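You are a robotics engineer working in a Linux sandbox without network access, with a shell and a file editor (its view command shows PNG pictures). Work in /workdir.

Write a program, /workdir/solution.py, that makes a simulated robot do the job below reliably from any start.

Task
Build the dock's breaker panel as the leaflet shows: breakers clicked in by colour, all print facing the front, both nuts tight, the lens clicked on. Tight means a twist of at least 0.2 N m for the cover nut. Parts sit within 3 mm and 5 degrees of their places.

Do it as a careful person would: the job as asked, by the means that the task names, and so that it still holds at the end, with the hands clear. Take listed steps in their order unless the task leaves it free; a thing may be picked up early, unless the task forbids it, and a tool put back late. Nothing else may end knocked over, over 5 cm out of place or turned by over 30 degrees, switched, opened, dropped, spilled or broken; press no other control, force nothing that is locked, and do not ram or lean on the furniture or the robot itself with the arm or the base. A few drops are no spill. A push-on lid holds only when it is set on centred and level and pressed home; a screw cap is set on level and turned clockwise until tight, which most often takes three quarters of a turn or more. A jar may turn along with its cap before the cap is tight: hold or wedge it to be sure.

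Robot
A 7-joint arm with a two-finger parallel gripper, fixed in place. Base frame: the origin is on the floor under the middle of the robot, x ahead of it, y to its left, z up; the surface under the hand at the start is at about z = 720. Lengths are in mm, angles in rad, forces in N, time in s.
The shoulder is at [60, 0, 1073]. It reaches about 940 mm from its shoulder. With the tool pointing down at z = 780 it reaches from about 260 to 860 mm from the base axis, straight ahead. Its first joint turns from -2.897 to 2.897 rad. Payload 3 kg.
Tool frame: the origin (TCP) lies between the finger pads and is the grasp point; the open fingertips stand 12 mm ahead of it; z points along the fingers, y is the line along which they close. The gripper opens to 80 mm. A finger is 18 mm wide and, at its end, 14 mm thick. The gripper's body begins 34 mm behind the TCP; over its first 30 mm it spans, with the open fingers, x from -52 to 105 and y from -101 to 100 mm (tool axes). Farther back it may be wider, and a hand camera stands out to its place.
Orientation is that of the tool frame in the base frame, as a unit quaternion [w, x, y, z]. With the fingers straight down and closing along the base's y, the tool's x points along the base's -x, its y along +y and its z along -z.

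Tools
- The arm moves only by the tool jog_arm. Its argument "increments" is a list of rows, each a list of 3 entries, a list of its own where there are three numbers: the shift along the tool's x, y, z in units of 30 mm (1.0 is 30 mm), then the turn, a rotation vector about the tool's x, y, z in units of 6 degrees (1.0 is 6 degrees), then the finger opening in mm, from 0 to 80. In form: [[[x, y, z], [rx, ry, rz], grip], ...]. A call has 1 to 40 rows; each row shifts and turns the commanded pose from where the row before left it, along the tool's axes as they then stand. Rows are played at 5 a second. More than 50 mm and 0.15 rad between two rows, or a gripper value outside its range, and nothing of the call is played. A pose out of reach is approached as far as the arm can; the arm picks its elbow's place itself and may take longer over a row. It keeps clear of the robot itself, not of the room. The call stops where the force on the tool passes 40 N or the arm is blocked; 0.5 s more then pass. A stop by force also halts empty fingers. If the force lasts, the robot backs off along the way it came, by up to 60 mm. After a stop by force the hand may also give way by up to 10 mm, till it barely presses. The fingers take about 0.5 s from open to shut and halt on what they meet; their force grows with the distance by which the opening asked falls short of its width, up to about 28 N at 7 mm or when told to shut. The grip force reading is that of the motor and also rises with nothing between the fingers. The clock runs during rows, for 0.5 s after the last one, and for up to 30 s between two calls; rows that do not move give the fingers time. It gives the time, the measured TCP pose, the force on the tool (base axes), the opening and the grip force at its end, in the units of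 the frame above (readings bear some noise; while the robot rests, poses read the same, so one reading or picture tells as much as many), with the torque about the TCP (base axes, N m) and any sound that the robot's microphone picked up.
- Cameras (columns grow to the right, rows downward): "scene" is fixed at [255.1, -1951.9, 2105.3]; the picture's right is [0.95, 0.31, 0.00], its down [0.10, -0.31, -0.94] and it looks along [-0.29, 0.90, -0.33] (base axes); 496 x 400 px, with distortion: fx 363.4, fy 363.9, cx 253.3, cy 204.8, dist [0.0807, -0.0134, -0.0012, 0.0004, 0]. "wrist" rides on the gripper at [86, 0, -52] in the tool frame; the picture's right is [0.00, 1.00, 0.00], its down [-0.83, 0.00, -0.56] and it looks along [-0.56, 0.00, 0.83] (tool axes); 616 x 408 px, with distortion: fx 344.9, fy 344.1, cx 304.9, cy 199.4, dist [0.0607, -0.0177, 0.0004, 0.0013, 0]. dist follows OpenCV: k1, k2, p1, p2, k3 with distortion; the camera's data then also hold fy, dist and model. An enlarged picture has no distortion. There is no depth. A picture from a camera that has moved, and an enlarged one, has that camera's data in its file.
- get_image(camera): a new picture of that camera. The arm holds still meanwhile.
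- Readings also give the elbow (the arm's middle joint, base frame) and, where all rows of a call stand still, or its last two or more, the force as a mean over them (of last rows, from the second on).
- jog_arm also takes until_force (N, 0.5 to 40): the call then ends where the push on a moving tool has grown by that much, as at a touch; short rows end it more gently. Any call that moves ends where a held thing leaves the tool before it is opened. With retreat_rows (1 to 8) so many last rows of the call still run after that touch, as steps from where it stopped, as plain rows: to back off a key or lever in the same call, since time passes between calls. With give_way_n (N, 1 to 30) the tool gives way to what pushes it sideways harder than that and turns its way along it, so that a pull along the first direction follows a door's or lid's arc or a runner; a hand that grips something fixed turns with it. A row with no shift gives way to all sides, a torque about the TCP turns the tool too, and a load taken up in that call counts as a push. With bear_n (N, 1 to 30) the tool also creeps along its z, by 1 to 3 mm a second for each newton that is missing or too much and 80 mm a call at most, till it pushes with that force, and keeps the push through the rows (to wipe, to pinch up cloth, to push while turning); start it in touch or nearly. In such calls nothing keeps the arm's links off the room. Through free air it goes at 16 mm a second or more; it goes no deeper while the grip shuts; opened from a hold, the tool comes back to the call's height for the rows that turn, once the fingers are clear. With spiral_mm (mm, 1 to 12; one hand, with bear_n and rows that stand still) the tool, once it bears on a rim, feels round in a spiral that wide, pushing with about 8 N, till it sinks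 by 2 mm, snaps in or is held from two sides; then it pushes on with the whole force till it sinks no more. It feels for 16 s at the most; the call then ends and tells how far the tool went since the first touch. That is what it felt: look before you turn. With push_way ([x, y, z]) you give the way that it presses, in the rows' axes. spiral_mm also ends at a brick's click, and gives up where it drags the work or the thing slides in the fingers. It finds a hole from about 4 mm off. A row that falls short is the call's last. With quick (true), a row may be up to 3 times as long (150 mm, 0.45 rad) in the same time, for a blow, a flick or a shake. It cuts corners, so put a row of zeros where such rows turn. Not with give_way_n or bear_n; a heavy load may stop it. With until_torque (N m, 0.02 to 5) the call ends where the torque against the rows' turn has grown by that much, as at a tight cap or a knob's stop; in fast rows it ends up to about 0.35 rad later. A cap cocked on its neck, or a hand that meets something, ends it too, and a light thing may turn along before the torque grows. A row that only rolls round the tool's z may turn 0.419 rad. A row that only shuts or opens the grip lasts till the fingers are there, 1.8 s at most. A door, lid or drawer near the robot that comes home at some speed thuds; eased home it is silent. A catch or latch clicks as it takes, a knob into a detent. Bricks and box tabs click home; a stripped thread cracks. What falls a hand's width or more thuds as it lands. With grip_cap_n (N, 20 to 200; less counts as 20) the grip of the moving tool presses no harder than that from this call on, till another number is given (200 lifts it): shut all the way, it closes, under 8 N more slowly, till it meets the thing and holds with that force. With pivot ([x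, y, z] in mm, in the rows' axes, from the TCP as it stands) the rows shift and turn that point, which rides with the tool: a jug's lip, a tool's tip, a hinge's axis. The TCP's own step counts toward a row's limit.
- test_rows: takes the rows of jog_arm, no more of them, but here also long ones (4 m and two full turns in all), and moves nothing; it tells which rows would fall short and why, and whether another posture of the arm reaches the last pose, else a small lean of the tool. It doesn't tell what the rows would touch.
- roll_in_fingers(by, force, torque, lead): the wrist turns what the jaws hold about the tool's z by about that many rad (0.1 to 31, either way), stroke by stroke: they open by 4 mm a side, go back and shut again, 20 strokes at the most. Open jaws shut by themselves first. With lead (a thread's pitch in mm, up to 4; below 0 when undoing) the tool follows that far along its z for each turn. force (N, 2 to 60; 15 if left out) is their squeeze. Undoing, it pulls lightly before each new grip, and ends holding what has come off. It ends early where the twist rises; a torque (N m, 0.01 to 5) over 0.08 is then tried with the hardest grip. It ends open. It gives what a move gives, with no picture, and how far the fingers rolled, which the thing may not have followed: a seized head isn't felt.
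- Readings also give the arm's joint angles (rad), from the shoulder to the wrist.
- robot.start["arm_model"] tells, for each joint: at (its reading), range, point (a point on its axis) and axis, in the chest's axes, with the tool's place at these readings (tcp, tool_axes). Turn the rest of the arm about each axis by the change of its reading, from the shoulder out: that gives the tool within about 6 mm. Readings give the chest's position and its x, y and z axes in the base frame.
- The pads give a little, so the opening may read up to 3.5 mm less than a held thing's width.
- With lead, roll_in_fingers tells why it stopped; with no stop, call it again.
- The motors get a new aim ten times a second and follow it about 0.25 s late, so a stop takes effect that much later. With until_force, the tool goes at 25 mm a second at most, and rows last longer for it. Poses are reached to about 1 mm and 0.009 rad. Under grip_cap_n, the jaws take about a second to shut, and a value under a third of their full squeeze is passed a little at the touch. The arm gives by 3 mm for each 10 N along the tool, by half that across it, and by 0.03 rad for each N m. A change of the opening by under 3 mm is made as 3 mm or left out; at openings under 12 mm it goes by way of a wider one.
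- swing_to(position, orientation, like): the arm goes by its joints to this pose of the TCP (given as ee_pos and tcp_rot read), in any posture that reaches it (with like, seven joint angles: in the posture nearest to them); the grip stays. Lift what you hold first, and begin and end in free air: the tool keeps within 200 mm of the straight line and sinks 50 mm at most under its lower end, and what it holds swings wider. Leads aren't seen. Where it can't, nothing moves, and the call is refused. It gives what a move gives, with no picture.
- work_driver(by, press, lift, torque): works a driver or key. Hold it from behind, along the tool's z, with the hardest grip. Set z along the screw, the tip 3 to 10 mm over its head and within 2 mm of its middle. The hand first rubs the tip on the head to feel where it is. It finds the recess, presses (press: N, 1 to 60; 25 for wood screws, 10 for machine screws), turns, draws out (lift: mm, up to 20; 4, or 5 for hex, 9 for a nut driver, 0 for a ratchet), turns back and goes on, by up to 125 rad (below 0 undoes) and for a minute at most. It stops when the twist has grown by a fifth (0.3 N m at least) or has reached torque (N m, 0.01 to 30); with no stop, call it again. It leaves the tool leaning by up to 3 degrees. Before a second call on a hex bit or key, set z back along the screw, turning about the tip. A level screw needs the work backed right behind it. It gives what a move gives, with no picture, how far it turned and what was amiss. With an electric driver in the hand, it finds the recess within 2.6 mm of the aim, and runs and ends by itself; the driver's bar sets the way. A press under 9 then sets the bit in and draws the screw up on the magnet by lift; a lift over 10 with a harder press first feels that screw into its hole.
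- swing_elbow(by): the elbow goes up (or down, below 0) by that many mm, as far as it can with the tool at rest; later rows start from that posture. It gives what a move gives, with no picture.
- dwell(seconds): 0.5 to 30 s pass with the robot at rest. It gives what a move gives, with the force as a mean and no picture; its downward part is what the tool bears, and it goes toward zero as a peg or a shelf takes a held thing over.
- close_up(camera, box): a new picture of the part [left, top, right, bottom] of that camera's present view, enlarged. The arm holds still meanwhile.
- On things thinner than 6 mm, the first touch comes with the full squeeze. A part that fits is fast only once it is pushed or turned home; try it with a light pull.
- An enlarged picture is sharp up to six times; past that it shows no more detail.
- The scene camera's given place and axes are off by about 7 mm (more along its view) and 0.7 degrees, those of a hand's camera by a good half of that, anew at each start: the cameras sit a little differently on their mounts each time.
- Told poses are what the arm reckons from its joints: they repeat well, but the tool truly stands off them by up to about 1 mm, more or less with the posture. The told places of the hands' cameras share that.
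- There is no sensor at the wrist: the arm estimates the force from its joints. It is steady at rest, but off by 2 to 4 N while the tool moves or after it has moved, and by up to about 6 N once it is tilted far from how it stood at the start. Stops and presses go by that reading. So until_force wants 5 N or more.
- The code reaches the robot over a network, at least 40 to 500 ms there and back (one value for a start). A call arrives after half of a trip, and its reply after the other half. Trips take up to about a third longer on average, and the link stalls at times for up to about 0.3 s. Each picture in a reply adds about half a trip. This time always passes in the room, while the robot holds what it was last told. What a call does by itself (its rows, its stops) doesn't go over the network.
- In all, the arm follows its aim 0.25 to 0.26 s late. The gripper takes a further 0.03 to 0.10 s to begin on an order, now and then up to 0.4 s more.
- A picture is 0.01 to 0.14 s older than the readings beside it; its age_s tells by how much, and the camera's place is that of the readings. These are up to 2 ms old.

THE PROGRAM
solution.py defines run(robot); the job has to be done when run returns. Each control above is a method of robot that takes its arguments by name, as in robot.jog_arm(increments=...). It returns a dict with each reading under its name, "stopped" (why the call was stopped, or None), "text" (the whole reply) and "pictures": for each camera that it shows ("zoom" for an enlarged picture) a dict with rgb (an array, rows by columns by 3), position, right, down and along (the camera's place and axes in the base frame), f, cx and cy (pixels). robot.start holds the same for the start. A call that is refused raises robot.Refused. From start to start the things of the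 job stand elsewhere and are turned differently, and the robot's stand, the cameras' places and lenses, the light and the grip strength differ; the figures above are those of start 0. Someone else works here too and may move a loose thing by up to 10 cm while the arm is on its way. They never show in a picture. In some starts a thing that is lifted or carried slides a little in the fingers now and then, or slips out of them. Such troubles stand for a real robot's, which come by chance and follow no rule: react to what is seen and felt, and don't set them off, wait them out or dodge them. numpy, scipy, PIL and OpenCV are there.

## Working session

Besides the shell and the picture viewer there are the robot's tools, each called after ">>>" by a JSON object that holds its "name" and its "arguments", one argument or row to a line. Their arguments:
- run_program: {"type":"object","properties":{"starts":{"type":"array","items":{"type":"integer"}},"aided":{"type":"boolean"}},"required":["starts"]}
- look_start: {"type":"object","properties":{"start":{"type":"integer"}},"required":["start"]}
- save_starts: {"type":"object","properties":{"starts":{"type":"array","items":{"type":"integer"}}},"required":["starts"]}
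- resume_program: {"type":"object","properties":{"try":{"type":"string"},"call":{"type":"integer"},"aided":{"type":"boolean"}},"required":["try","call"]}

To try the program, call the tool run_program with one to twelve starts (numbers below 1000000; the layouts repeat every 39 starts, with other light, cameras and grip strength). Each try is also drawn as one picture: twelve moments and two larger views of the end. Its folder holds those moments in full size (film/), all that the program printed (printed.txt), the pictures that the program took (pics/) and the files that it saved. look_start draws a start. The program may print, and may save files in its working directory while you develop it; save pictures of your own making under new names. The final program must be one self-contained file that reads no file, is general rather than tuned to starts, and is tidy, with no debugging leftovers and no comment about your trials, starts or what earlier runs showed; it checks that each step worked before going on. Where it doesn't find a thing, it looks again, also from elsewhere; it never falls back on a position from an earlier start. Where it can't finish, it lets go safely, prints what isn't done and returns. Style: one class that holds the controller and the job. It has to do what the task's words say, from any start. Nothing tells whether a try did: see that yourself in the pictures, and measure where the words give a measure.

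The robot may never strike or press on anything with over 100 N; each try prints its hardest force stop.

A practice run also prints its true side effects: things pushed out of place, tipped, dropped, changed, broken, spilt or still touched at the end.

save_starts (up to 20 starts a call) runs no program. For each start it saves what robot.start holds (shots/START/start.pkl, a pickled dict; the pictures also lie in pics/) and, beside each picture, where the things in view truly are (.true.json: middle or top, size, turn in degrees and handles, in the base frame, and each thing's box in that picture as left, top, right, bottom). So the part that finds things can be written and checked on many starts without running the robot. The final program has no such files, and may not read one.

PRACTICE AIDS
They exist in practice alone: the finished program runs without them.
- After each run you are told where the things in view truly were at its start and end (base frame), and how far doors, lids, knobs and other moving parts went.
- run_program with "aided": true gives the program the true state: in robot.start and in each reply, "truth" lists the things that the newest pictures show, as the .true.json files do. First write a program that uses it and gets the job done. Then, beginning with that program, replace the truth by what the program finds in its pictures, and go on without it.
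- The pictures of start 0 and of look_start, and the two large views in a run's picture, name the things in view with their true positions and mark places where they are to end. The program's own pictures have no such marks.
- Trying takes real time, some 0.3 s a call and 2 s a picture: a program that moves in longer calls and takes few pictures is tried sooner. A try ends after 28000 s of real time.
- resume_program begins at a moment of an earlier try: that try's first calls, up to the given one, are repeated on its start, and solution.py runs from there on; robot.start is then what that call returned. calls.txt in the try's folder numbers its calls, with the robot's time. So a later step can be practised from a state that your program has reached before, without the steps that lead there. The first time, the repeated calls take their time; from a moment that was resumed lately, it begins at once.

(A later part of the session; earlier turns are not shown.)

```bash
cd /workdir; cat runs/016_start28/log.txt | cut -c1-220 | tail -n 150
```

```text
v10 locate lens 0.56 (194.8 -68.8 0.7 y76.2 t0.1) 
v10 locate ground bar 0.56 (-184.0 122.1 0.6 y-94.3 t0.2) 
v10 locate neutral bar 0.41 (-107.5 196.4 26.8 y176.0 t179.7) 
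install main breaker t=34 cpu=24
  next_move main breaker t=34 cpu=24
    -> next_move Move(w33 o44 seat=True goal(-63.5 0.0 4.4 y-0.0 t0.0))
  pick main breaker Move(w33 o44 seat=True goal(-63.5 0.0 4.4 y-0.0 t0.0)) t=34 cpu=25
    v11 locate main breaker 0.63 (-324.4 40.7 0.3 y82.6 t0.2) moved 0.7 0
    -> pick True
  insert Move(w33 o44 seat=True goal(-63.5 0.0 4.4 y-0.0 t0.0)) t=70 cpu=25
    v12 held 0.66 [ 0.21 -0.07  0.54  0.03 -0.65 -0.1 ]
    v12 case 0.71 (-0.1 -0.1 -0.2 y-0.0 t0.0) True
    v13 held 0.66 [-0.59  0.08 -0.42  0.06  1.05 -0.01]
    v13 case 0.71 (-0.0 -0.1 0.1 y-0.0 t0.0) True
    ! stopped in row 6: the force on the tool changed by as much as was asked; the commanded pos  (-63.7 -0.2 53.0 y179.9 t179.3) op 33.6  
      over [ 0.49  0.02  1.89  0.12 -0.27 -0.01]
    !  snap (-63.6 -0.5 51.7 y179.7 t179.5) op 33.6  
    -> insert True
  release Move(w33 o44 seat=True goal(-63.5 0.0 4.4 y-0.0 t0.0)) t=86 cpu=26
  is_seated main breaker 0 t=90 cpu=26
    v14 case 0.71 (0.2 0.2 0.2 y-0.1 t0.0) True
    -> is_seated True
    off seat [-0.09  0.1   0.43  0.52  0.    0.13] 0.70
install surge module t=90 cpu=26
  next_move surge module t=90 cpu=26
    -> next_move Move(w33 o44 seat=True goal(-25.2 0.2 4.6 y-0.1 t0.0))
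  pick surge module Move(w33 o44 seat=True goal(-25.2 0.2 4.6 y-0.1 t0.0)) t=90 cpu=27
    v15 locate surge module 0.69 (-195.4 -68.2 0.7 y0.2 t2.3) moved 1.3 2
    -> pick True
  insert Move(w33 o44 seat=True goal(-25.2 0.2 4.6 y-0.1 t0.0)) t=106 cpu=27
    v16 held 0.74 [-1.57  0.22  1.49 -0.08  2.56  0.14]
    v16 case 0.69 (-0.2 -0.1 -0.3 y-0.0 t0.0) True
    v17 held 0.70 [-0.42 -0.15 -0.31 -0.03 -0.1   0.04]
    v17 case 0.71 (-0.1 -0.4 -0.2 y-0.1 t0.0) True
    ! stopped in row 5: the force on the tool changed by as much as was asked; the commanded pos  (-23.4 -0.6 57.2 y0.5 t177.2) op 33.1  
      over [-0.34 -0.29  5.42  0.01  0.35  0.38]
    ! stopped in row 5: it sank and bears again, or is held from two sides; the commanded pose i  (-23.6 0.2 55.0 y1.3 t178.1) op 33.1 [0.6, 0.2, -1.9] 
      over [ 0.27 -0.04  3.19 -0.61 -0.62  1.2 ]
    !  snap (-23.8 0.3 51.8 y1.3 t178.3) op 33.1  
    -> insert True
  release Move(w33 o44 seat=True goal(-25.2 0.2 4.6 y-0.1 t0.0)) t=130 cpu=28
  is_seated surge module 0 t=134 cpu=28
    v18 case 0.68 (0.1 0.0 -0.1 y-0.0 t0.0) True
    -> is_seated True
    off seat [ 0.54 -0.12  0.26 -0.34 -0.92  1.37] 0.75
install red breaker t=134 cpu=28
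  next_move red breaker t=134 cpu=28
    -> next_move Move(w33 o44 seat=True goal(0.1 0.0 4.3 y-0.0 t0.0))
  pick red breaker Move(w33 o44 seat=True goal(0.1 0.0 4.3 y-0.0 t0.0)) t=134 cpu=29
    v19 locate red breaker 0.66 (-335.5 -68.4 -0.3 y0.1 t0.8) moved 0.4 1
    -> pick True
  insert Move(w33 o44 seat=True goal(0.1 0.0 4.3 y-0.0 t0.0)) t=147 cpu=30
    v20 held 0.75 [-0.56 -0.09 -0.28  0.08  1.5   0.13]
    v20 case 0.69 (-0.3 0.2 -0.2 y-0.0 t0.0) True
    v21 held 0.78 [ 0.47  0.17 -0.1  -0.04 -0.27 -0.07]
    v21 case 0.72 (-0.0 0.0 -0.3 y-0.0 t0.0) True
    ! stopped in row 7: the force on the tool changed by as much as was asked; the commanded pos  (0.4 -0.3 51.9 y0.0 t178.8) op 33.4  
      over [ 0.3  -0.08  1.71  0.31 -0.06 -0.03]
    !  snap (0.2 -0.1 50.6 y0.2 t178.9) op 33.4  
    -> insert True
  release Move(w33 o44 seat=True goal(0.1 0.0 4.3 y-0.0 t0.0)) t=164 cpu=30
  is_seated red breaker 0 t=168 cpu=30
    v22 case 0.66 (-0.1 0.3 -0.3 y-0.0 t0.0) True
    -> is_seated True
    off seat [ 0.3  -0.08  1.58 -0.03  1.36 -0.08] 0.76
install yellow breaker t=168 cpu=31
  next_move yellow breaker t=168 cpu=31
    -> next_move Move(w33 o44 seat=True goal(25.3 0.3 4.1 y-0.0 t0.0))
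  pick yellow breaker Move(w33 o44 seat=True goal(25.3 0.3 4.1 y-0.0 t0.0)) t=168 cpu=31
    v23 locate yellow breaker 0.70 (-258.4 25.1 0.4 y-0.0 t2.0) moved 0.7 2
    -> pick True
  insert Move(w33 o44 seat=True goal(25.3 0.3 4.1 y-0.0 t0.0)) t=182 cpu=32
    v24 held 0.70 [-1.51 -0.12  0.01 -0.25  0.85  0.19]
    v24 case 0.68 (-0.1 0.4 -0.3 y-0.0 t0.0) True
    v25 held 0.74 [ 0.35 -0.07 -0.04 -0.15 -0.1   0.03]
    v25 case 0.71 (0.3 0.3 -0.4 y-0.0 t0.0) True
    ! stopped in row 6: the force on the tool changed by as much as was asked; the commanded pos  (26.9 -0.0 52.9 y0.2 t179.5) op 33.1  
      over [ 0.2  -0.38  2.48 -0.29 -0.24 -0.04]
    !  snap (27.1 0.2 51.4 y0.2 t179.2) op 33.1  
    -> insert True
  release Move(w33 o44 seat=True goal(25.3 0.3 4.1 y-0.0 t0.0)) t=199 cpu=32
  is_seated yellow breaker 0 t=204 cpu=32
    v26 case 0.65 (-0.0 0.4 -0.2 y0.0 t0.0) True
    -> is_seated True
    off seat [ 0.31  0.03  0.58  0.13 -0.17  0.2 ] 0.68
install blue breaker t=204 cpu=33
  next_move blue breaker t=204 cpu=33
    -> next_move Move(w33 o44 seat=True goal(50.8 0.4 4.2 y0.0 t0.0))
  pick blue breaker Move(w33 o44 seat=True goal(50.8 0.4 4.2 y0.0 t0.0)) t=204 cpu=33
    v27 locate blue breaker 0.70 (-265.2 -68.1 0.4 y-0.0 t1.4) moved 0.9 2
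    -> pick True
  insert Move(w33 o44 seat=True goal(50.8 0.4 4.2 y0.0 t0.0)) t=216 cpu=34
    v28 held 0.69 [-1.72  0.05  5.84  0.05  2.83 -0.04]
    v28 case 0.70 (-0.0 0.5 -0.5 y-0.0 t0.0) True
    v29 held 0.74 [ 0.26 -0.12 -1.26  0.12 -0.12 -0.03]
    v29 case 0.67 (-0.2 0.4 -0.1 y0.0 t0.0) True
    ! stopped in row 6: the force on the tool changed by as much as was asked; the commanded pos  (52.7 0.6 56.9 y0.0 t177.4) op 33.1  
      over [ 0.4   0.1   1.6  -0.13 -0.19  0.05]
    !  snap (52.4 0.8 53.3 y0.0 t177.6) op 33.1  
    -> insert True
  release Move(w33 o44 seat=True goal(50.8 0.4 4.2 y0.0 t0.0)) t=233 cpu=35
  is_seated blue breaker 0 t=238 cpu=35
    v30 case 0.65 (0.0 0.6 -0.4 y0.0 t0.1) True
    -> is_seated True
    off seat [ 0.44  0.07  1.62  0.22  1.38 -0.06] 0.75
install green breaker t=238 cpu=35
  next_move green breaker t=238 cpu=35
    -> next_move Move(w33 o44 seat=True goal(76.2 0.6 3.9 y0.0 t0.1))
  pick green breaker Move(w33 o44 seat=True goal(76.2 0.6 3.9 y0.0 t0.1)) t=238 cpu=36
    v31 locate green breaker 0.69 (-195.2 25.1 0.3 y0.0 t1.8) moved 0.7 1
    -> pick True
  insert Move(w33 o44 seat=True goal(76.2 0.6 3.9 y0.0 t0.1)) t=250 cpu=36
    v32 held 0.56 [-1.33  0.12 -0.06 -0.34 -0.08  0.28]
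    v32 case 0.71 (0.1 0.7 -0.2 y0.0 t0.1) True
    v33 held 0.65 [ 1.   -0.05 -0.53 -0.46 -0.42  0.38]
    v33 case 0.69 (-0.1 0.3 -0.3 y0.0 t0.1) True
    ! stopped in row 6: the force on the tool changed by as much as was asked; the commanded pos  (76.2 0.8 52.6 y0.7 t179.0) op 33.1  
      over [-0.07  0.35  2.66 -0.13 -0.25 -0.03]
    !  snap (77.6 0.4 51.1 y0.7 t178.5) op 33.1  
    -> insert True
  release Move(w33 o44 seat=True goal(76.2 0.6 3.9 y0.0 t0.1)) t=268 cpu=37
  is_seated green breaker 0 t=272 cpu=37
    v34 case 0.65 (-0.2 0.7 -0.2 y0.0 t0.1) True
    -> is_seated True
    off seat [0.68 0.38 1.08 0.66 0.05 0.45] 0.67
install ground bar t=272 cpu=38
  next_move ground bar t=272 cpu=38
    -> next_move Move(w12 o23 seat=True goal(-0.2 -54.3 10.5 y0.0 t0.1))
  pick ground bar Move(w12 o23 seat=True goal(-0.2 -54.3 10.5 y0.0 t0.1)) t=272 cpu=38
    v35 locate ground bar 0.79 (-184.2 122.4 0.6 y-94.6 t0.2) moved 0.4 0
    v35 locate neutral bar 0.46 (-115.6 194.3 32.5 y176.4 t166.7) moved 10.1 14
    -> pick True
  insert Move(w12 o23 seat=True goal(-0.2 -54.3 10.5 y0.0 t0.1)) t=287 cpu=39
    v36 held 0.77 [ 0.95 -0.19 -0.25 -0.    0.04  0.05]
    v36 case 0.68 (-0.2 0.8 -0.1 y0.0 t0.1) True
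    v37 held 0.78 [-0.11  0.42 -0.09 -0.03 -0.04  0.14]
    v37 case 0.67 (-0.2 0.5 -0.2 y-0.0 t0.1) True
    ! stopped in row 6: the force on the tool changed by as much as was asked; the commanded pos  (-0.6 -53.9 30.7 y0.1 t179.9) op 11.5  
      over [ 0.43  0.47  0.49  0.06 -0.02 -0.07]
    v38 held 0.73 [ 0.24 -0.11 -0.38  0.02 -0.03 -0.13]
    v38 case 0.71 (-0.0 0.6 -0.0 y-0.0 t0.1) True
      over [0.53 0.52 0.75 0.08 0.01 0.05]
    -> insert True
  release Move(w12 o23 seat=True goal(-0.2 -54.3 10.5 y0.0 t0.1)) t=303 cpu=40
  is_seated ground bar 0 t=308 cpu=40
    v39 case 0.67 (-0.3 0.4 -0.0 y0.0 t0.1) True
    -> is_seated True
    off seat [ 0.7   0.6   0.76  0.08 -0.11 -0.04] 0.77
install neutral bar t=308 cpu=40
  next_move neutral bar t=308 cpu=40
```

```bash
cd /workdir/dev; wc src/*.py log.py; cat src/f_job.py
```

```text
  195  1082  8080 src/a_geometry.py
  165  1203  8330 src/b_parts.py
  316  2151 16774 src/c_vision.py
   55   366  3137 src/d_arm.py
  162   929  7786 src/e_plan.py
  412  2018 19526 src/f_job.py
   78   546  4462 log.py
 1383  8295 68095 total


# ---------------------------------------------------------------- the job

HOVER = 80.0
TIGHT = 0.2
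SURVEY = [(-290, 0), (-150, -90), (-150, 90), (70, -40), (280, -20)]


class PanelBuilder:
    """Drives the robot and builds the panel. A step that can't be done raises RuntimeError."""

    def __init__(self, robot):
        self.robot, self.arm, self.parts = robot, make_arm(robot.start), make_parts()
        self.panel = self.parts.pop('case')  # its shape grows with each part that is seated
        self.board = self.case = None
        self.places = {}  # the poses of the loose parts
        self.carried, self.held = None, None  # the name of the held part and its pose in the hand
        self.done = []
        self.mount, self.cast = np.eye(4), np.array([0.05, -0.06, 0])
        self.asked, self.snapped = 80.0, False
        self.read(robot.start)

    # ---- moving

    def read(self, reply):
        self.reply, self.opening = reply, reply['opening']
        self.tool = pose(reply['ee_pos'], Rotation.from_quat(np.roll(reply['tcp_rot'], -1)).as_matrix())
        self.snapped |= 'snap' in str(reply.get('heard'))
        return reply.get('stopped')

    def move(self, target, stride=25, **options):
        rows = rows_between(self.tool, target, self.asked, stride)
        return self.read(self.robot.jog_arm(increments=rows, **options))

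    def feel(self, target, force=8, stride=5):
        """Moves slowly to a pose and tells whether it got there; a touch ends the move."""
        for _ in range(4):
            before = self.tool
            self.move(target, stride, until_force=force)
            if gap_between(self.tool, target)[0] < 2:
                return True
            if gap_between(self.tool, before)[0] < 2:
                break
        return False

    def stand(self, rows, **options):
        return self.read(self.robot.jog_arm(increments=[[[0, 0, 0], [0, 0, 0], self.asked]] * rows, **options))

    def press(self, force, rows, **options):
        """Pushes straight down."""
        return self.stand(rows, bear_n=force, push_way=list(-self.tool[2, :3]), **options)

    def grip(self, opening):
        self.asked = float(opening)
        self.stand(1)

    def swing(self, target, joints):
        orientation = np.roll(Rotation.from_matrix(target[:3, :3]).as_quat(), 1)
        return self.read(self.robot.swing_to(position=list(target[:3, 3]), orientation=list(orientation),
                                             like=list(joints)))

    def travel(self, target):
        """Goes to a pose in free air: up as far as the map demands, across by the joints, and down."""
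        points = hand_points(max(self.opening, self.asked))
        if self.carried:
            points = np.r_[points, carry(self.held, self.parts[self.carried].shape.edges)]
        chart = self.board is not None and make_map(self.board, self.things())
        for level in range(800, 1050, 30):
            ends = np.array([shift(z=max(0, level - end[2, 3])) @ end for end in (self.tool, target)])
            first, last = postures(self.arm, ends)[0]
            way = np.linspace(first, last, 31)
            if not chart or headroom(chart, links(self.arm, way)[0], points, WIDE).min() > 20:
                break
        if level > self.tool[2, 3] + 1:
            self.move(ends[0])
        try:
            self.swing(ends[1], last)
        except self.robot.Refused:
            for joints in way[6::6]:
                self.swing(links(self.arm, joints[None])[0][0], joints)
        if level > target[2, 3] + 1:
            self.move(target)

    # ---- looking

    def things(self, *apart_from):
        """The shapes and poses of all that is known to stand on the table."""
        loose = [(self.parts[name].shape, frame) for name, frame in self.places.items()
                 if name not in apart_from]
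        return loose + [(self.panel.shape, self.case)] * ('case' not in apart_from)

    def look(self, distance):
        rows, columns = self.robot.start['pictures']['wrist']['rgb'].shape[:2]
        picture = self.robot.close_up(camera='wrist', box=[0, 0, columns, rows])['pictures']['zoom']
        view = make_view(picture, distance, self.cast)
        for body in finger_solids(self.opening):
            hand = inverse(view.told @ self.mount) @ self.tool
            mask_out(view, carry(hand, np.r_[body.low, body.high]), 1.0 if self.carried else 3.0)
        return view

    def look_at(self, point, distance, elevation, heading):
        """A view of a point from as near to that way as the arm can hold the camera."""
        bearing = np.degrees(np.arctan2(point[1], point[0]))
        ways = sorted(((around, up) for around in range(-120, 240, 15) for up in range(50, 105, 5)),
                      key=lambda way: abs(wrap(way[0] - heading)) / 30 + abs(way[1] - elevation) / 4)
        tools = np.array([shift(*point) @ turn('z', bearing + around) @ turn('y', up - 55.8) @ FINGERS_DOWN
                          @ pose(axes=CAMERA[:3, :3]) @ shift(z=-distance) @ inverse(CAMERA)
                          for around, up in ways])
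        usable = postures(self.arm, tools)[1] > 0.2
        if self.board is not None:
            usable &= headroom(make_map(self.board, self.things()), tools, hand_points(80), WIDE) > 30
        if usable.any():
            self.travel(tools[usable.argmax()])
        return self.look(distance)

    def find_case(self):
        """Looks round for the case, then calibrates the camera on it. Gives views of the board."""
        for bearing in (15, 50, -20, 85, -55, 15):
            middle = turn('z', bearing) @ shift(640, 0, BOARD_Z)
            view = self.look_at(middle[:3, 3], 520, 75, 0)
            score, case = locate([view], self.mount, self.panel, grid(middle, -350, 350, -500, 500, 5))
            if score < FOUND:
                continue
            self.board = self.case = case
            self.cast = colour_cast([view], self.mount, self.panel.shape, case)
            views = [self.look_at(case[:3, 3], *way)
                     for way in ((240, 56, 0), (260, 85, 90), (230, 70, 180), (240, 56, -90))]
            views += self.survey()
            finds = [locate([view], self.mount, self.panel, grid(case, -40, 40, -85, -25, 4))
                     for view in views]
            good = [k for k, (score, _) in enumerate(finds) if score > FOUND]
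            if len(good) > 3:
                self.case, self.mount = calibrate([views[k] for k in good], self.panel.shape,
                                                  [finds[k][1] for k in good])
                self.board = self.case
                return views[4:]
        raise RuntimeError('the case is not to be seen')

    def survey(self, elevation=90, heading=150):
        return [self.look_at((self.board @ shift(*at))[:3, 3], 370, elevation, heading) for at in SURVEY]

    def ground(self, name, around=None, radius=0, on_things=False):
        """Points of the bare table and board, or on top of other things, where a part may rest."""
        points = grid(self.board, -500, 500, -260, 200, 3)
        if around is not None:
            points = points[np.linalg.norm(points[:, :2] - around[:2], axis=1) < radius]
        bare = height_at(make_map(self.board, []), points)
        points[:, 2] = height_at(make_map(self.board, self.things(name)), points, ROOMY if on_things else SNUG)
        points = points[(points[:, 2] > bare) == on_things]
        return points + 10 * UP * (name == 'cover' and not on_things)

    def spot(self, name, views, ground, hint=None):
        """Looks for a part in some views, and notes where it is if it shows."""
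        part = self.parts[name]
        score, frame = locate(views, self.mount, part, ground, self.things(name), hint)
        if score > FOUND:
            self.places[name] = frame if hint is None else nearest_twin(part, frame, hint)
        return score > FOUND

    def search(self, name, last=None):
        """Looks for a lost part: round its last place, all over the table, and on top of things."""
        self.places.pop(name, None)
        self.asked = 80.0
        if last is not None:
            last = np.r_[last[:2], BOARD_Z]
            views = [self.look_at(last, 300, up, heading) for up, heading in ((90, 150), (70, 60))]
            self.review(views)
            if any(self.spot(name, views, self.ground(name, last, 170, on_things))
                   for on_things in (False, True)):
                return
        for way in ((90, 150), (70, 30)):
            views = self.survey(*way)
            self.review(views)
            if any(self.spot(name, views, self.ground(name, on_things=on_things))
                   for on_things in (False, True)):
                return
        raise RuntimeError(f'the {name} is not to be seen')

    def review(self, views):
        """Finds anew those loose parts that should show in the views where they were, but don't."""
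        for name, frame in list(self.places.items()):
            form, others = self.parts[name].shape, self.things(name)
            share = max(in_sight(view, self.mount, form, frame, form.spots, others).mean() for view in views)
            if share > 0.25 and agreement(views, self.mount, form, frame, others) < 0.6 * FOUND:
                self.spot(name, views, self.ground(name, middle_of(form, frame), 130), frame)

    def track_case(self, view):
        """Refines the case's pose and tells whether the view bears it out."""
        others = self.things('case')
        if self.carried:
            others.append((self.parts[self.carried].shape, self.tool @ self.held))
        case, _ = fit([view], self.mount, self.panel.shape, self.case, (3, 3, 0.4, 0.05, 0.05, 1),
                      (3, 2, 1.2, 0.8, 0.5), others)
        seen = agreement([view], self.mount, self.panel.shape, case, others) > 0.6 * FOUND
        if seen:
            self.case = case
        return seen

    def track_held(self, view):
        score, held = locate_held(view, self.mount, self.parts[self.carried], self.tool, self.held)
        if score > 0.5 * FOUND:
            self.held = held
        return score > 0.5 * FOUND

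    # ---- picking and placing

    def holding(self, move):
        return -4 < self.opening - move.width < 2.5

    def next_move(self, name):
        return plan(self.arm, self.board, self.things(name), self.case, self.parts[name], self.places[name])

    def pick(self, name, move):
        """Takes a part, after a last look. Where that fails, the part's place is brought up to date."""
        part, expected = self.parts[name], self.places[name]
        middle = middle_of(part.shape, expected)
        self.asked = float(move.opening)
        self.travel(shift(z=HOVER) @ expected @ move.pick)
        self.stand(1)
        view = self.look(160)
        if not self.spot(name, [view], self.ground(name, middle, 70 if name == 'cover' else 30), expected):
            self.search(name, middle)
            return False
        self.review([view])
        target = self.places[name] @ move.pick
        far, turned = gap_between(target, expected @ move.pick)
        chart = make_map(self.board, self.things())
        if far > 10 or turned > 16 or headroom(chart, target, hand_points(move.opening), SNUG) < 0.5:
            return False
        self.move(shift(z=40) @ target)
        if self.feel(shift(z=10) @ target) and self.feel(target):
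            self.grip(0)
            if self.holding(move):
                self.carried, self.held = name, inverse(move.hold)
                del self.places[name]
                self.move(shift(z=12) @ target, 6)
                self.move(shift(z=60) @ target)
                return True
            self.grip(move.opening)
        self.move(shift(z=HOVER) @ self.tool)
        self.search(name, middle)
        return False

    def carry_to(self, target, move):
        """Carries the held part to a pose; tells whether it is still in the fingers."""
        if self.holding(move):
            self.travel(target @ inverse(self.held))
        return self.holding(move)

    def release(self, move):
        """Opens as far as there is room, and rises."""
        chart = make_map(self.board, self.things())
        roomy = headroom(chart, self.tool, hand_points(move.opening), SNUG) > 0
        self.grip(move.opening if roomy else self.opening + 3.5)
        self.places[self.carried], self.carried = self.tool @ self.held, None
        above = self.tool
        self.move(shift(z=20) @ above, 5)
        self.move(shift(z=HOVER) @ above)

    def set_down(self, move):
        if self.carry_to(shift(z=45) @ move.goal, move) and self.track_held(self.look(110)):
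            target = move.goal @ inverse(self.held)
            self.move(shift(z=12) @ target)
            self.move(shift(z=-2) @ target, 2, until_force=6)
            self.release(move)

    def height_over(self, seat):
        return (inverse(self.case @ seat) @ self.tool @ self.held)[2, 3]

    def aim(self, seat):
        """The tool's pose with the held part in its seat, by a new picture; None if it shows amiss."""
        view = self.look(120)
        if self.track_held(view) and self.track_case(view):
            return self.case @ seat @ inverse(self.held)
        return None

    def insert(self, move):
        """Lowers the held part into its seat, feeling for the way in; tells whether it went in."""
        name, seat = self.carried, inverse(self.case) @ move.goal
        part = self.parts[name]
        if not self.carry_to(shift(z=60) @ move.goal, move):
            return False
        self.snapped = False
        for _ in range(4):
            target = self.aim(seat)
            if target is None:
                return False
            aside = shift(*(1.5 * self.case[:3, 0] * (part.entry == 7.2)))
            self.move(aside @ shift(z=max(self.height_over(seat) - 10, part.entry + 7)) @ target, 5)
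            self.feel(aside @ shift(z=part.entry + 9) @ target)
            self.feel(shift(z=part.entry + 6) @ target)
            target = self.aim(seat)
            if target is None:
                return False
            self.move(shift(z=part.entry + 4) @ target, 1)
            self.move(shift(z=part.entry + 2) @ target, 1)
            self.move(shift(z=part.stop - 5) @ target, 2, until_force=6)
            if self.height_over(seat) > part.stop + 2.3:
                self.press(10, 5, spiral_mm=2.5)
            if self.height_over(seat) < part.stop + 2.3 and self.holding(move):
                if part.stop >= 1 and 'nut' not in name:
                    for force in (24, 30):
                        if not self.snapped:
                            self.press(force, 10)
                    if self.snapped:
                        return True
                elif self.aim(seat) is not None and self.height_over(seat) < part.stop + 2.3:
                    return True
            self.feel(shift(z=part.entry + 20) @ target)
            if not self.holding(move):
                return False
        return False

    def is_seated(self, name, height):
        """Whether a new picture shows a part that has been let go in its seat."""
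        part, view = self.parts[name], self.look(150)
        self.track_case(view)
        score, frame = settle([view], self.mount, part, self.places[name], self.things(name))
        far, turned = gap_between(nearest_twin(part, frame, self.case @ part.seat),
                                  self.case @ part.seat @ shift(z=height))
        self.places[name] = frame
        return score > 0.5 * FOUND and far < 2.5 and (turned < 4 or part.period < 90)

    def tighten(self, name):
        """Runs a nut down its stud and twists it tight."""
        part = self.parts[name]
        tools = self.case @ part.seat @ alike(part) @ shift(z=18) @ FINGERS_DOWN
        joints, room = postures(self.arm, tools)
        target = tools[np.argmin(np.abs(joints[:, 6] + 1.5) + 9 * (room < 0.08))]
        self.asked = 40.0
        self.travel(shift(z=50) @ target)
        self.move(shift(z=20) @ target)
        self.feel(shift(z=6) @ target)
        for _ in range(8):
            self.feel(pose(target[:3, 3], (turn('z', yaw_of(self.tool) - yaw_of(target)) @ target)[:3, :3]))
            stopped = self.read(self.robot.roll_in_fingers(by=12.5, lead=1, torque=1.75 * TIGHT))
            if stopped and self.twist() > 1.3 * TIGHT:
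                break
        else:
            raise RuntimeError(f'the {name} does not get tight')
        self.move(shift(z=HOVER) @ self.tool)
        self.places[name] = self.case @ part.seat

    def twist(self):
        """Turns the gripped nut on by small steps, and gives the greatest torque that it bore."""
        self.grip(0)
        self.stand(2)
        rest, torques = self.reply['wrist_torque'][2], [0.0]
        while len(torques) < 8 and max(torques) < 1.6 * TIGHT:
            self.read(self.robot.jog_arm(increments=[[[0, 0, 0], [0, 0, 0.2], 0], [[0, 0, 0], [0, 0, 0], 0]]))
            torques.append(self.reply['wrist_torque'][2] - max(rest, 0))
        self.grip(40)
        return max(torques)

    def put_away(self, move):
        """Frees the hand of what it still holds, on a bare spot of the table."""
        name = self.carried
        if self.opening < 3:
            self.carried = None
            self.search(name, self.tool[:3, 3])
            return
        chart = make_map(self.board, self.things())
        spots = np.array([pose((self.board @ shift(*spot, 10))[:3, 3], self.tool[:3, :3]) for spot in SPOTS])
        costs = grasp_costs(chart, self.arm, shift(z=25) @ spots, np.full(len(spots), 80))
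        spot = spots[np.argmin(costs + np.linalg.norm(spots[:, :3, 3] - self.tool[:3, 3], axis=1) / 300)]
        self.travel(shift(z=100) @ spot)
        self.feel(shift(z=-10) @ spot, 6)
        self.release(move)
        self.search(name, spot[:3, 3])

    def install(self, name):
        part = self.parts[name]
        for _ in range(12):
            if name not in self.places:
                self.search(name)
            move = self.next_move(name)
            if move is None:
                raise RuntimeError(f'no grasp reaches the {name}')
            if not self.pick(name, move):
                continue
            if not move.seating:
                self.set_down(move)
            elif self.insert(move):
                self.release(move)
                if 'nut' in name and self.is_seated(name, part.stop):
                    self.tighten(name)
                if self.is_seated(name, 0):
                    del self.places[name]
                    self.panel = self.panel._replace(shape=joined(self.panel.shape, part.shape, part.seat[:3, 3]))
                    return
            if self.carried:
                self.put_away(move)
        raise RuntimeError(f'the {name} does not go in')

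    def build(self):
        try:
            views = self.find_case()
            for name in sorted(self.parts, key=lambda name: (name != 'cover', 'bar' in name)):
                self.spot(name, views, self.ground(name))
            for name in self.parts:
                self.install(name)
                self.done.append(name)
            print('The panel is built.')
        except (RuntimeError, self.robot.Refused) as trouble:
            print(f'Stopped: {trouble}. Not done:', ', '.join(name for name in self.parts if name not in self.done))
        self.asked = 80.0
        self.move(shift(z=60) @ self.tool)


def run(robot):
    PanelBuilder(robot).build()
```

```bash
cd /workdir/dev; cat src/a_geometry.py src/b_parts.py
```

```text
"""Builds the dock's breaker panel.

Every part is a known shape. The hand camera is calibrated on the case, the
shapes are fitted to its pictures, and each part is carried to its place by
the grasp that a height map of the table and the arm's reach allow.
Lengths are in mm and angles in degrees; a pose is a 4 x 4 matrix.
"""
from collections import namedtuple

import cv2
import numpy as np
from scipy.spatial.transform import Rotation


# ------------------------------------------------------------------ poses

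def turn(axis, degrees):
    """A pose that only turns, about the axis 'x', 'y' or 'z'."""
    return pose(axes=Rotation.from_euler(axis, degrees, degrees=True).as_matrix())


def shift(x=0.0, y=0.0, z=0.0):
    """A pose that only shifts."""
    return pose((x, y, z))


def pose(position=(0, 0, 0), axes=np.eye(3)):
    result = np.eye(4)
    result[:3, :3], result[:3, 3] = axes, position
    return result


def nudge(step):
    """The pose of a small step: a shift and a rotation vector in rad."""
    return pose(step[:3], Rotation.from_rotvec(step[3:]).as_matrix())


def inverse(frame):
    return np.linalg.inv(frame)


def carry(frames, points):
    """Points given in a frame, or in each of a stack of frames, in its parent."""
    return points @ np.swapaxes(frames[..., :3, :3], -1, -2) + frames[..., None, :3, 3]


def unit(vectors):
    return vectors / (np.linalg.norm(vectors, axis=-1, keepdims=True) + 1e-12)


def wrap(degrees, middle=0.0):
    return (degrees - middle + 180) % 360 - 180 + middle


def yaw_of(frame):
    return np.degrees(np.arctan2(frame[1, 0], frame[0, 0]))


def tilt_of(frames):
    """The angle between a pose's z and the vertical, up or down."""
    return np.degrees(np.arccos(np.minimum(np.abs(frames[..., 2, 2]), 1)))


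def gap_between(first, second):
    """The distance and the angle between two poses."""
    cosine = (np.trace(first[:3, :3].T @ second[:3, :3]) - 1) / 2
    return (np.linalg.norm(first[:3, 3] - second[:3, 3]),
            np.degrees(np.arccos(np.clip(cosine, -1, 1))))


UP = np.array([0.0, 0.0, 1.0])
FINGERS_DOWN = turn('y', 180)
CAMERA = shift(86, 0, -52) @ turn('y', -34.2) @ turn('z', 90)


# ----------------------------------------------------------------- shapes

Solid = namedtuple('Solid', 'low high paint planes')
Shape = namedtuple('Shape', 'solids edges tangents flanks spots normals paints corners')


def solid(outline, bottom, top, paint, top_outline=None):
    """A convex body between two level outlines."""
    top_outline = outline if top_outline is None else top_outline
    low = np.c_[outline, np.full(len(outline), bottom)]
    high = np.c_[top_outline, np.full(len(outline), top)]
    sides = unit(np.cross(np.roll(low, -1, 0) - low, high - low))
    planes = np.r_[np.c_[sides, (sides * low).sum(1)], [[0, 0, 1, top], [0, 0, -1, -bottom]]]
    return Solid(low, high, paint, planes)


def block(width, depth, bottom, top, paint, at=(0, 0)):
    square = np.array([[-1, -1], [1, -1], [1, 1], [-1, 1]]) / 2
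    return solid(square * (width, depth) + at, bottom, top, paint)


def drum(radius, bottom, top, paint, at=(0, 0), top_radius=None, sides=12):
    angles = (np.arange(sides) + 0.5) * 2 * np.pi / sides
    circle = np.c_[np.cos(angles), np.sin(angles)]
    return solid(circle * radius + at, bottom, top, paint, circle * (top_radius or radius) + at)


def walls(width, depth, thickness, bottom, top, paint, at=(0, 0)):
    """Four walls round a hollow of the given size."""
    return [part for side in (-0.5, 0.5) for part in (
        block(thickness, depth, bottom, top, paint, (at[0] + side * (width + thickness), at[1])),
        block(width + 2 * thickness, thickness, bottom, top, paint,
              (at[0], at[1] + side * (depth + thickness))))]


def paint_inside(solids, points):
    """The paint of the solid that holds each point; '' in the air."""
    found = np.full(len(points), '', dtype='U8')
    for body in solids:
        found[(points @ body.planes[:, :3].T < body.planes[:, 3]).all(1)] = body.paint
    return found


def edge_points(body, solids, spacing):
    """Points on those edges of a solid that show, with tangents and flanks.

    The flanks are the normals of the two faces at an edge of a round side,
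    which shows only as an outline; they are zero at a sharp edge.
    """
    count, normals = len(body.low), body.planes[:, :3]
    for k in range(count):
        after, before = (k + 1) % count, (k - 1) % count
        lines = [(body.high[k], body.high[after], normals[-2], False)]
        if body.high[k, 2] - body.low[k, 2] > 1.5:
            lines += [(body.low[k], body.low[after], normals[-1], False),
                      (body.low[k], body.high[k], normals[before], count > 4)]
        for start, end, other, rounded in lines:
            steps = max(1, round(np.linalg.norm(end - start) / spacing))
            points = start + np.outer((np.arange(steps) + 0.5) / steps, end - start)
            first, second = (paint_inside(solids, points + 0.02 * side * (normals[k] - other))
                             for side in (1, -1))
            outer = paint_inside(solids, points + 0.02 * (normals[k] + other))
            flush = (outer == '') & ((first == body.paint) ^ (second == body.paint))
            buried = (outer != '') & (first != '') & (second != '')
            for point in points[~buried & (rounded | ~flush)]:
                yield point, unit(end - start), np.array([normals[k], other]) * rounded


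def surface_points(body, solids, spacing):
    """Points on the open faces of a solid, with their normals and paint."""
    count = len(body.low)
    faces = [(body.low[k], body.low[(k + 1) % count], body.high[k], body.high[(k + 1) % count])
             for k in range(count)]
    faces += [ring[[0, count // 4, 3 * count // 4, count // 2]] for ring in (body.high, body.low)]
    for (a, b, c, d), normal in zip(faces, body.planes[:, :3]):
        steps = [round(np.linalg.norm(end - a) / spacing + 0.2) for end in (b, c)]
        s, t = (grid.reshape(-1, 1) for grid in np.meshgrid(
            *[(np.arange(n) + 0.5) / max(n, 1) for n in steps]))
        points = (a + s * (b - a)) * (1 - t) + (c + s * (d - c)) * t
        for point in points[paint_inside(solids, points + 0.02 * normal) == '']:
            yield point, normal, body.paint


def shape(solids, spacing=2.0):
    edges = [item for body in solids for item in edge_points(body, solids, spacing)]
    spots = [item for body in solids for item in surface_points(body, solids, 1.6 * spacing)]
    corners = np.concatenate([np.r_[body.low, body.high] for body in solids])
    return Shape(solids, *map(np.array, zip(*edges)), *map(np.array, zip(*spots)), corners)


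def joined(form, other, offset):
    """A shape with another one added to it at an offset."""
    solids = [Solid(body.low + offset, body.high + offset, body.paint,
                    body.planes + np.outer(body.planes[:, :3] @ offset, (0, 0, 0, 1)))
              for body in other.solids]
    moved = other._replace(edges=other.edges + offset, spots=other.spots + offset,
                           corners=other.corners + offset)
    return Shape(form.solids + solids, *map(np.concatenate, zip(form[1:], moved[1:])))


def middle_of(form, frame):
    return carry(frame, (form.corners.min(0) + form.corners.max(0))[None] / 2)[0]


def resting(form, rest):
    """The pose of a shape that lies so on the level z = 0, with its middle over the origin."""
    return shift(*-middle_of(form, rest)[:2], -carry(rest, form.corners)[:, 2].min()) @ rest


def hidden(solids, points, eye):
    """Which points the solids hide from the eye."""
    rays, result = unit(eye - points), np.zeros(len(points), bool)
    for body in solids:
        if body.high[0, 2] - body.low[0, 2] > 0.5:
            slope = rays @ body.planes[:, :3].T + 1e-9
            reach = (body.planes[:, 3] - 0.02 - points @ body.planes[:, :3].T) / slope
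            enters = np.where(slope < 0, reach, 0).max(1)
            result |= enters < np.where(slope > 0, reach, np.inf).min(1)
    return result


# ------------------------------------------------------ the panel's parts
# The case's frame lies on the board under its middle: x to the right, y to
# the back. A part's frame lies under the middle of its foot, likewise.

TABLE_Z, BOARD_Z = 720.0, 729.0
PITCH, FLOOR, POCKET, RIM = 25.4, 4.4, 10.8, 36.0
SLOTS = {'dark': -2.5 * PITCH, 'white': -PITCH, 'red': 0.0,
         'yellow': PITCH, 'blue': 2 * PITCH, 'green': 3 * PITCH}
STUDS = [(-103, -56), (103, 56)]
LAMP = (-95, 52)


def labels(y, depth, level):
    return [block(23.4 + PITCH * (paint == 'dark'), depth, level, level + 0.1, paint, (x, y))
            for paint, x in SLOTS.items()]


def case_solids():
    solids = [block(250, 160, 0, FLOOR, 'grey'), *walls(244, 154, 3, FLOOR, RIM, 'grey'),
              *labels(-35, 12, FLOOR)]
    for paint, x in SLOTS.items():
        solids += walls(21.6 + PITCH * (paint == 'dark'), 49.2, 1.9, FLOOR, 11.6, 'dark', (x, 0))
        solids.append(block(12, 24, FLOOR, FLOOR + 0.1, 'copper', (x, 0)))
    for length, y, paint in ((101.2, 55, 'white'), (71.2, -55, 'green')):
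        solids += walls(length, 13.2, 3, FLOOR, 16, paint, (0, y))
        solids.append(block(length, 13.2, FLOOR, POCKET, paint, (0, y)))
    return solids + [drum(3, FLOOR, 52, 'grey', at) for at in STUDS]


def cover_solids():
    return [*(block(250, 61.6, 0, 3, 'grey', (0, y)) for y in (-49.2, 49.2)),
            *(block(35.2, 36.8, 0, 3, 'grey', (x, 0)) for x in (-107.4, 107.4)),
            *(drum(3.6, 3, 3.1, 'dark', at) for at in STUDS), *labels(27, 10, 3),
            block(100, 24, 3, 3.1, 'yellow', (0, 56)), block(49, 11.6, 3, 26, 'dark', (0, -46)),
            drum(7.6, 3, 12, 'white', LAMP)]


def breaker_solids(paint):
    extra = PITCH * (paint == 'dark')
    if paint == 'white':
        top = block(9, 8, 41, 42.2, 'green', (0, 5))
    else:
        top = block(13.6 + extra, 9.5, 41, 48.8, 'grey' if extra else 'dark', (0, 4))
    return [block(20.4 + extra, 48, 0, 7.7, 'dark'), block(23.7 + extra, 53.6, 7.7, 15.6, 'dark'),
            block(23.7 + extra, 53.6, 15.6, 30.1, paint), block(23.3 + extra, 33.3, 30.1, 41, paint),
            top, *(drum(3.1, 30.1, 30.2, 'brass', (x, 22)) for x in {-extra / 2, extra / 2})]


def bar_solids(length, screws, paint):
    places = (np.arange(screws) - (screws - 1) / 2) * 13.55
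    return [block(length, 12, 0, 16, paint), *(drum(3.3, 16, 17.4, 'steel', (x, 0)) for x in places)]


def nut_solids():
    return [drum(6, 0, 5, 'brass'), drum(13, 5, 16, 'brass'), drum(3.3, 16, 16.1, 'dark')]


def lens_solids():
    return [drum(12, 0, 13, 'orange', sides=24), drum(12, 13, 17, 'orange', top_radius=8, sides=24)]


def finger_solids(opening):
    """The two fingers in the tool's frame, each a pad and a slanted shank."""
    solids = []
    for side in (-1, 1):
        pad = block(18, 14.5, -6, 12, 'dark', (0, side * (opening / 2 + 7.25)))
        root = block(21, 15, -34, -22, 'white', (0, side * (opening / 2 + 19)))
        solids += [pad, root, solid(root.low[:, :2], -22, -6, 'white', pad.low[:, :2])]
    return solids


def hand_solids():
    """The gripper's body, its camera and the wrist, in the tool's frame."""
    front, back = block(40, 202, -50, -34, 'white'), block(62, 204, -100, -50, 'white')
    return [solid(back.low[:, :2], -50, -34, 'white', front.low[:, :2]), back,
            block(24, 80, -85, -45, 'white', (-41, 0)), block(76, 32, -85, -66, 'white', (68, 0)),
            solid(block(32, 32, 0, 1, 'white', (90, 0)).low[:, :2], -66, -49, 'white',
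                  block(4, 32, 0, 1, 'white', (94, 0)).low[:, :2]),
            drum(48, -220, -100, 'white')]


# Grasps give the tool's pose in a part's frame as it picks the part and as it then holds it,
# which differ where the shutting pads swivel the part; the opening before and after; and
# whether the part can be put in its seat so.
Grasps = namedtuple('Grasps', 'picks holds openings widths costs seating')


def pinches(axes, width, centres, cost=0.0, seating=False, swivel=0):
    """Grasps that close along the y of some axes, with the fingertips a little past a centre."""
    angles = range(-35, 36, 5) if seating or swivel else range(0, 360, 5)
    ways = np.array([axes @ FINGERS_DOWN @ turn('y', angle) @ turn('z', flip)
                     for angle in angles for flip in (0, 180)])
    opening = min(width + 11 + 0.6 * abs(swivel), 80)
    return [(shift(*centre) @ swivelled @ way, shift(*centre) @ way, opening, width,
             cost + 0.15 * back + 0.2 * rank, seating)
            for swivelled in [turn('z', swivel)] for rank, centre in enumerate(centres)
            for back in ((3, 5, 7) if seating else (3, 6, 9, 12)) for way in ways @ shift(z=-back)]


ALONG_X, ALONG_Y, ALONG_Z = turn('z', 90), np.eye(4), turn('x', 90)


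def breaker_grasps(width):
    return (pinches(ALONG_Y, 33.4, [(0, 0, 39.5)], seating=True)
            + pinches(ALONG_Y, 53.6, [(x, 0, z) for x in (0, -5, 5) for z in (19, 24)])
            + pinches(ALONG_X, width, [(0, 0, 22), (0, -14, 19), (0, 14, 19)], 1)
            + pinches(ALONG_Z, 41, [(0, -14, 20.5)], 2)
            + pinches(ALONG_Z, 30.1, [(0, -29, 15), (0, 29, 15)], 4))


def bar_grasps(length):
    along = [(x * length, 0, 8) for x in (0, -0.4, 0.4)]
    grasps = (pinches(ALONG_Y, 12, [(0, 0, 17)], seating=True)
              + pinches(ALONG_Y, 12, along, 1) + pinches(ALONG_Z, 16, along, 1))
    for swivel in (-40, -20, 20, 40):
        grasps += pinches(ALONG_Y, 12, [(0, 0, 9)], abs(swivel) / 10, swivel=swivel)
    if length < 75:
        grasps += pinches(ALONG_X, length, [(0, 0, 15)], 2, seating=True)
        grasps += pinches(ALONG_X, length, [(0, 0, 8)], 1)
    return grasps


def round_grasps(width):
    return [grasp for yaw in range(0, 180, 30)
            for grasp in pinches(turn('z', yaw), width, [(0, 0, 13)], seating=True)
            + pinches(turn('z', yaw), width, [(0, 0, 9)], 1)]


# A part has a shape; the paint and the place of its most telling patch; the turn about its z
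# that leaves it as it was; the ways it can rest, each with the number of quarter turns that it
# takes to stand it up; its grasps; its seat in the case; and the heights over the seat at which
# it meets what guides it, and at which it stops when it has gone in.
Part = namedtuple('Part', 'shape paint patch period rests grasps seat entry stop')
UPRIGHT, ON_SIDE, ON_END, UPSIDE_DOWN = np.eye(4), turn('y', 90), turn('x', 90), turn('x', 180)


def make_part(solids, paint, patch, period, rests, grasps, seat, entry, stop):
    spacing = 4 if len(solids) > 12 else 2
    return Part(shape(solids, spacing), paint, patch, period, [(UPRIGHT, 0), *rests],
                Grasps(*map(np.array, zip(*grasps))) if grasps else None, shift(*seat), entry, stop)


def make_parts():
    """The case and its parts, in the leaflet's order."""
    parts = {'case': make_part(case_solids(), 'green', (0, -55, 12), 360, [], [], (0, 0, 0), 0, 0)}
    for paint, x in SLOTS.items():
        name = {'dark': 'main breaker', 'white': 'surge module'}.get(paint, paint + ' breaker')
        parts[name] = make_part(
            breaker_solids(paint), paint, (0, 0, 28), 360, [(ON_SIDE, 1), (ON_END, 1), (UPSIDE_DOWN, 2)],
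            breaker_grasps(23.7 + PITCH * (paint == 'dark')), (x, 0, FLOOR), 7.2, 1.3)
    for name, length, screws, paint, y, rests in (
            ('ground bar', 70, 5, 'brass', -55, [(ON_END, 1), (UPSIDE_DOWN, 2)]),
            ('neutral bar', 100, 7, 'steel', 55, [(ON_SIDE, 1), (ON_END, 2), (UPSIDE_DOWN, 2)])):
        parts[name] = make_part(bar_solids(length, screws, paint), paint, (0, 0, 10), 180, rests,
                                bar_grasps(length), (0, y, POCKET), 5.2, 0.5)
    parts['cover'] = make_part(cover_solids(), 'yellow', (0, 56, 3), 360, [],
                               pinches(ALONG_Y, 11.6, [(0, -46, 15)], seating=True), (0, 0, RIM), 17, 0.5)
    rests = [(ON_END, 1), (UPSIDE_DOWN, 2)]
    for name, stud in zip(('front nut', 'back nut'), STUDS):
        parts[name] = make_part(nut_solids(), 'brass', (0, 0, 12), 30, rests, round_grasps(25),
                                (*stud, RIM + 3), 14, 6.5)
    parts['lens'] = make_part(lens_solids(), 'orange', (0, 0, 10), 30, rests, round_grasps(23.5),
                              (*LAMP, RIM + 3), 10, 1.0)
    return parts
```

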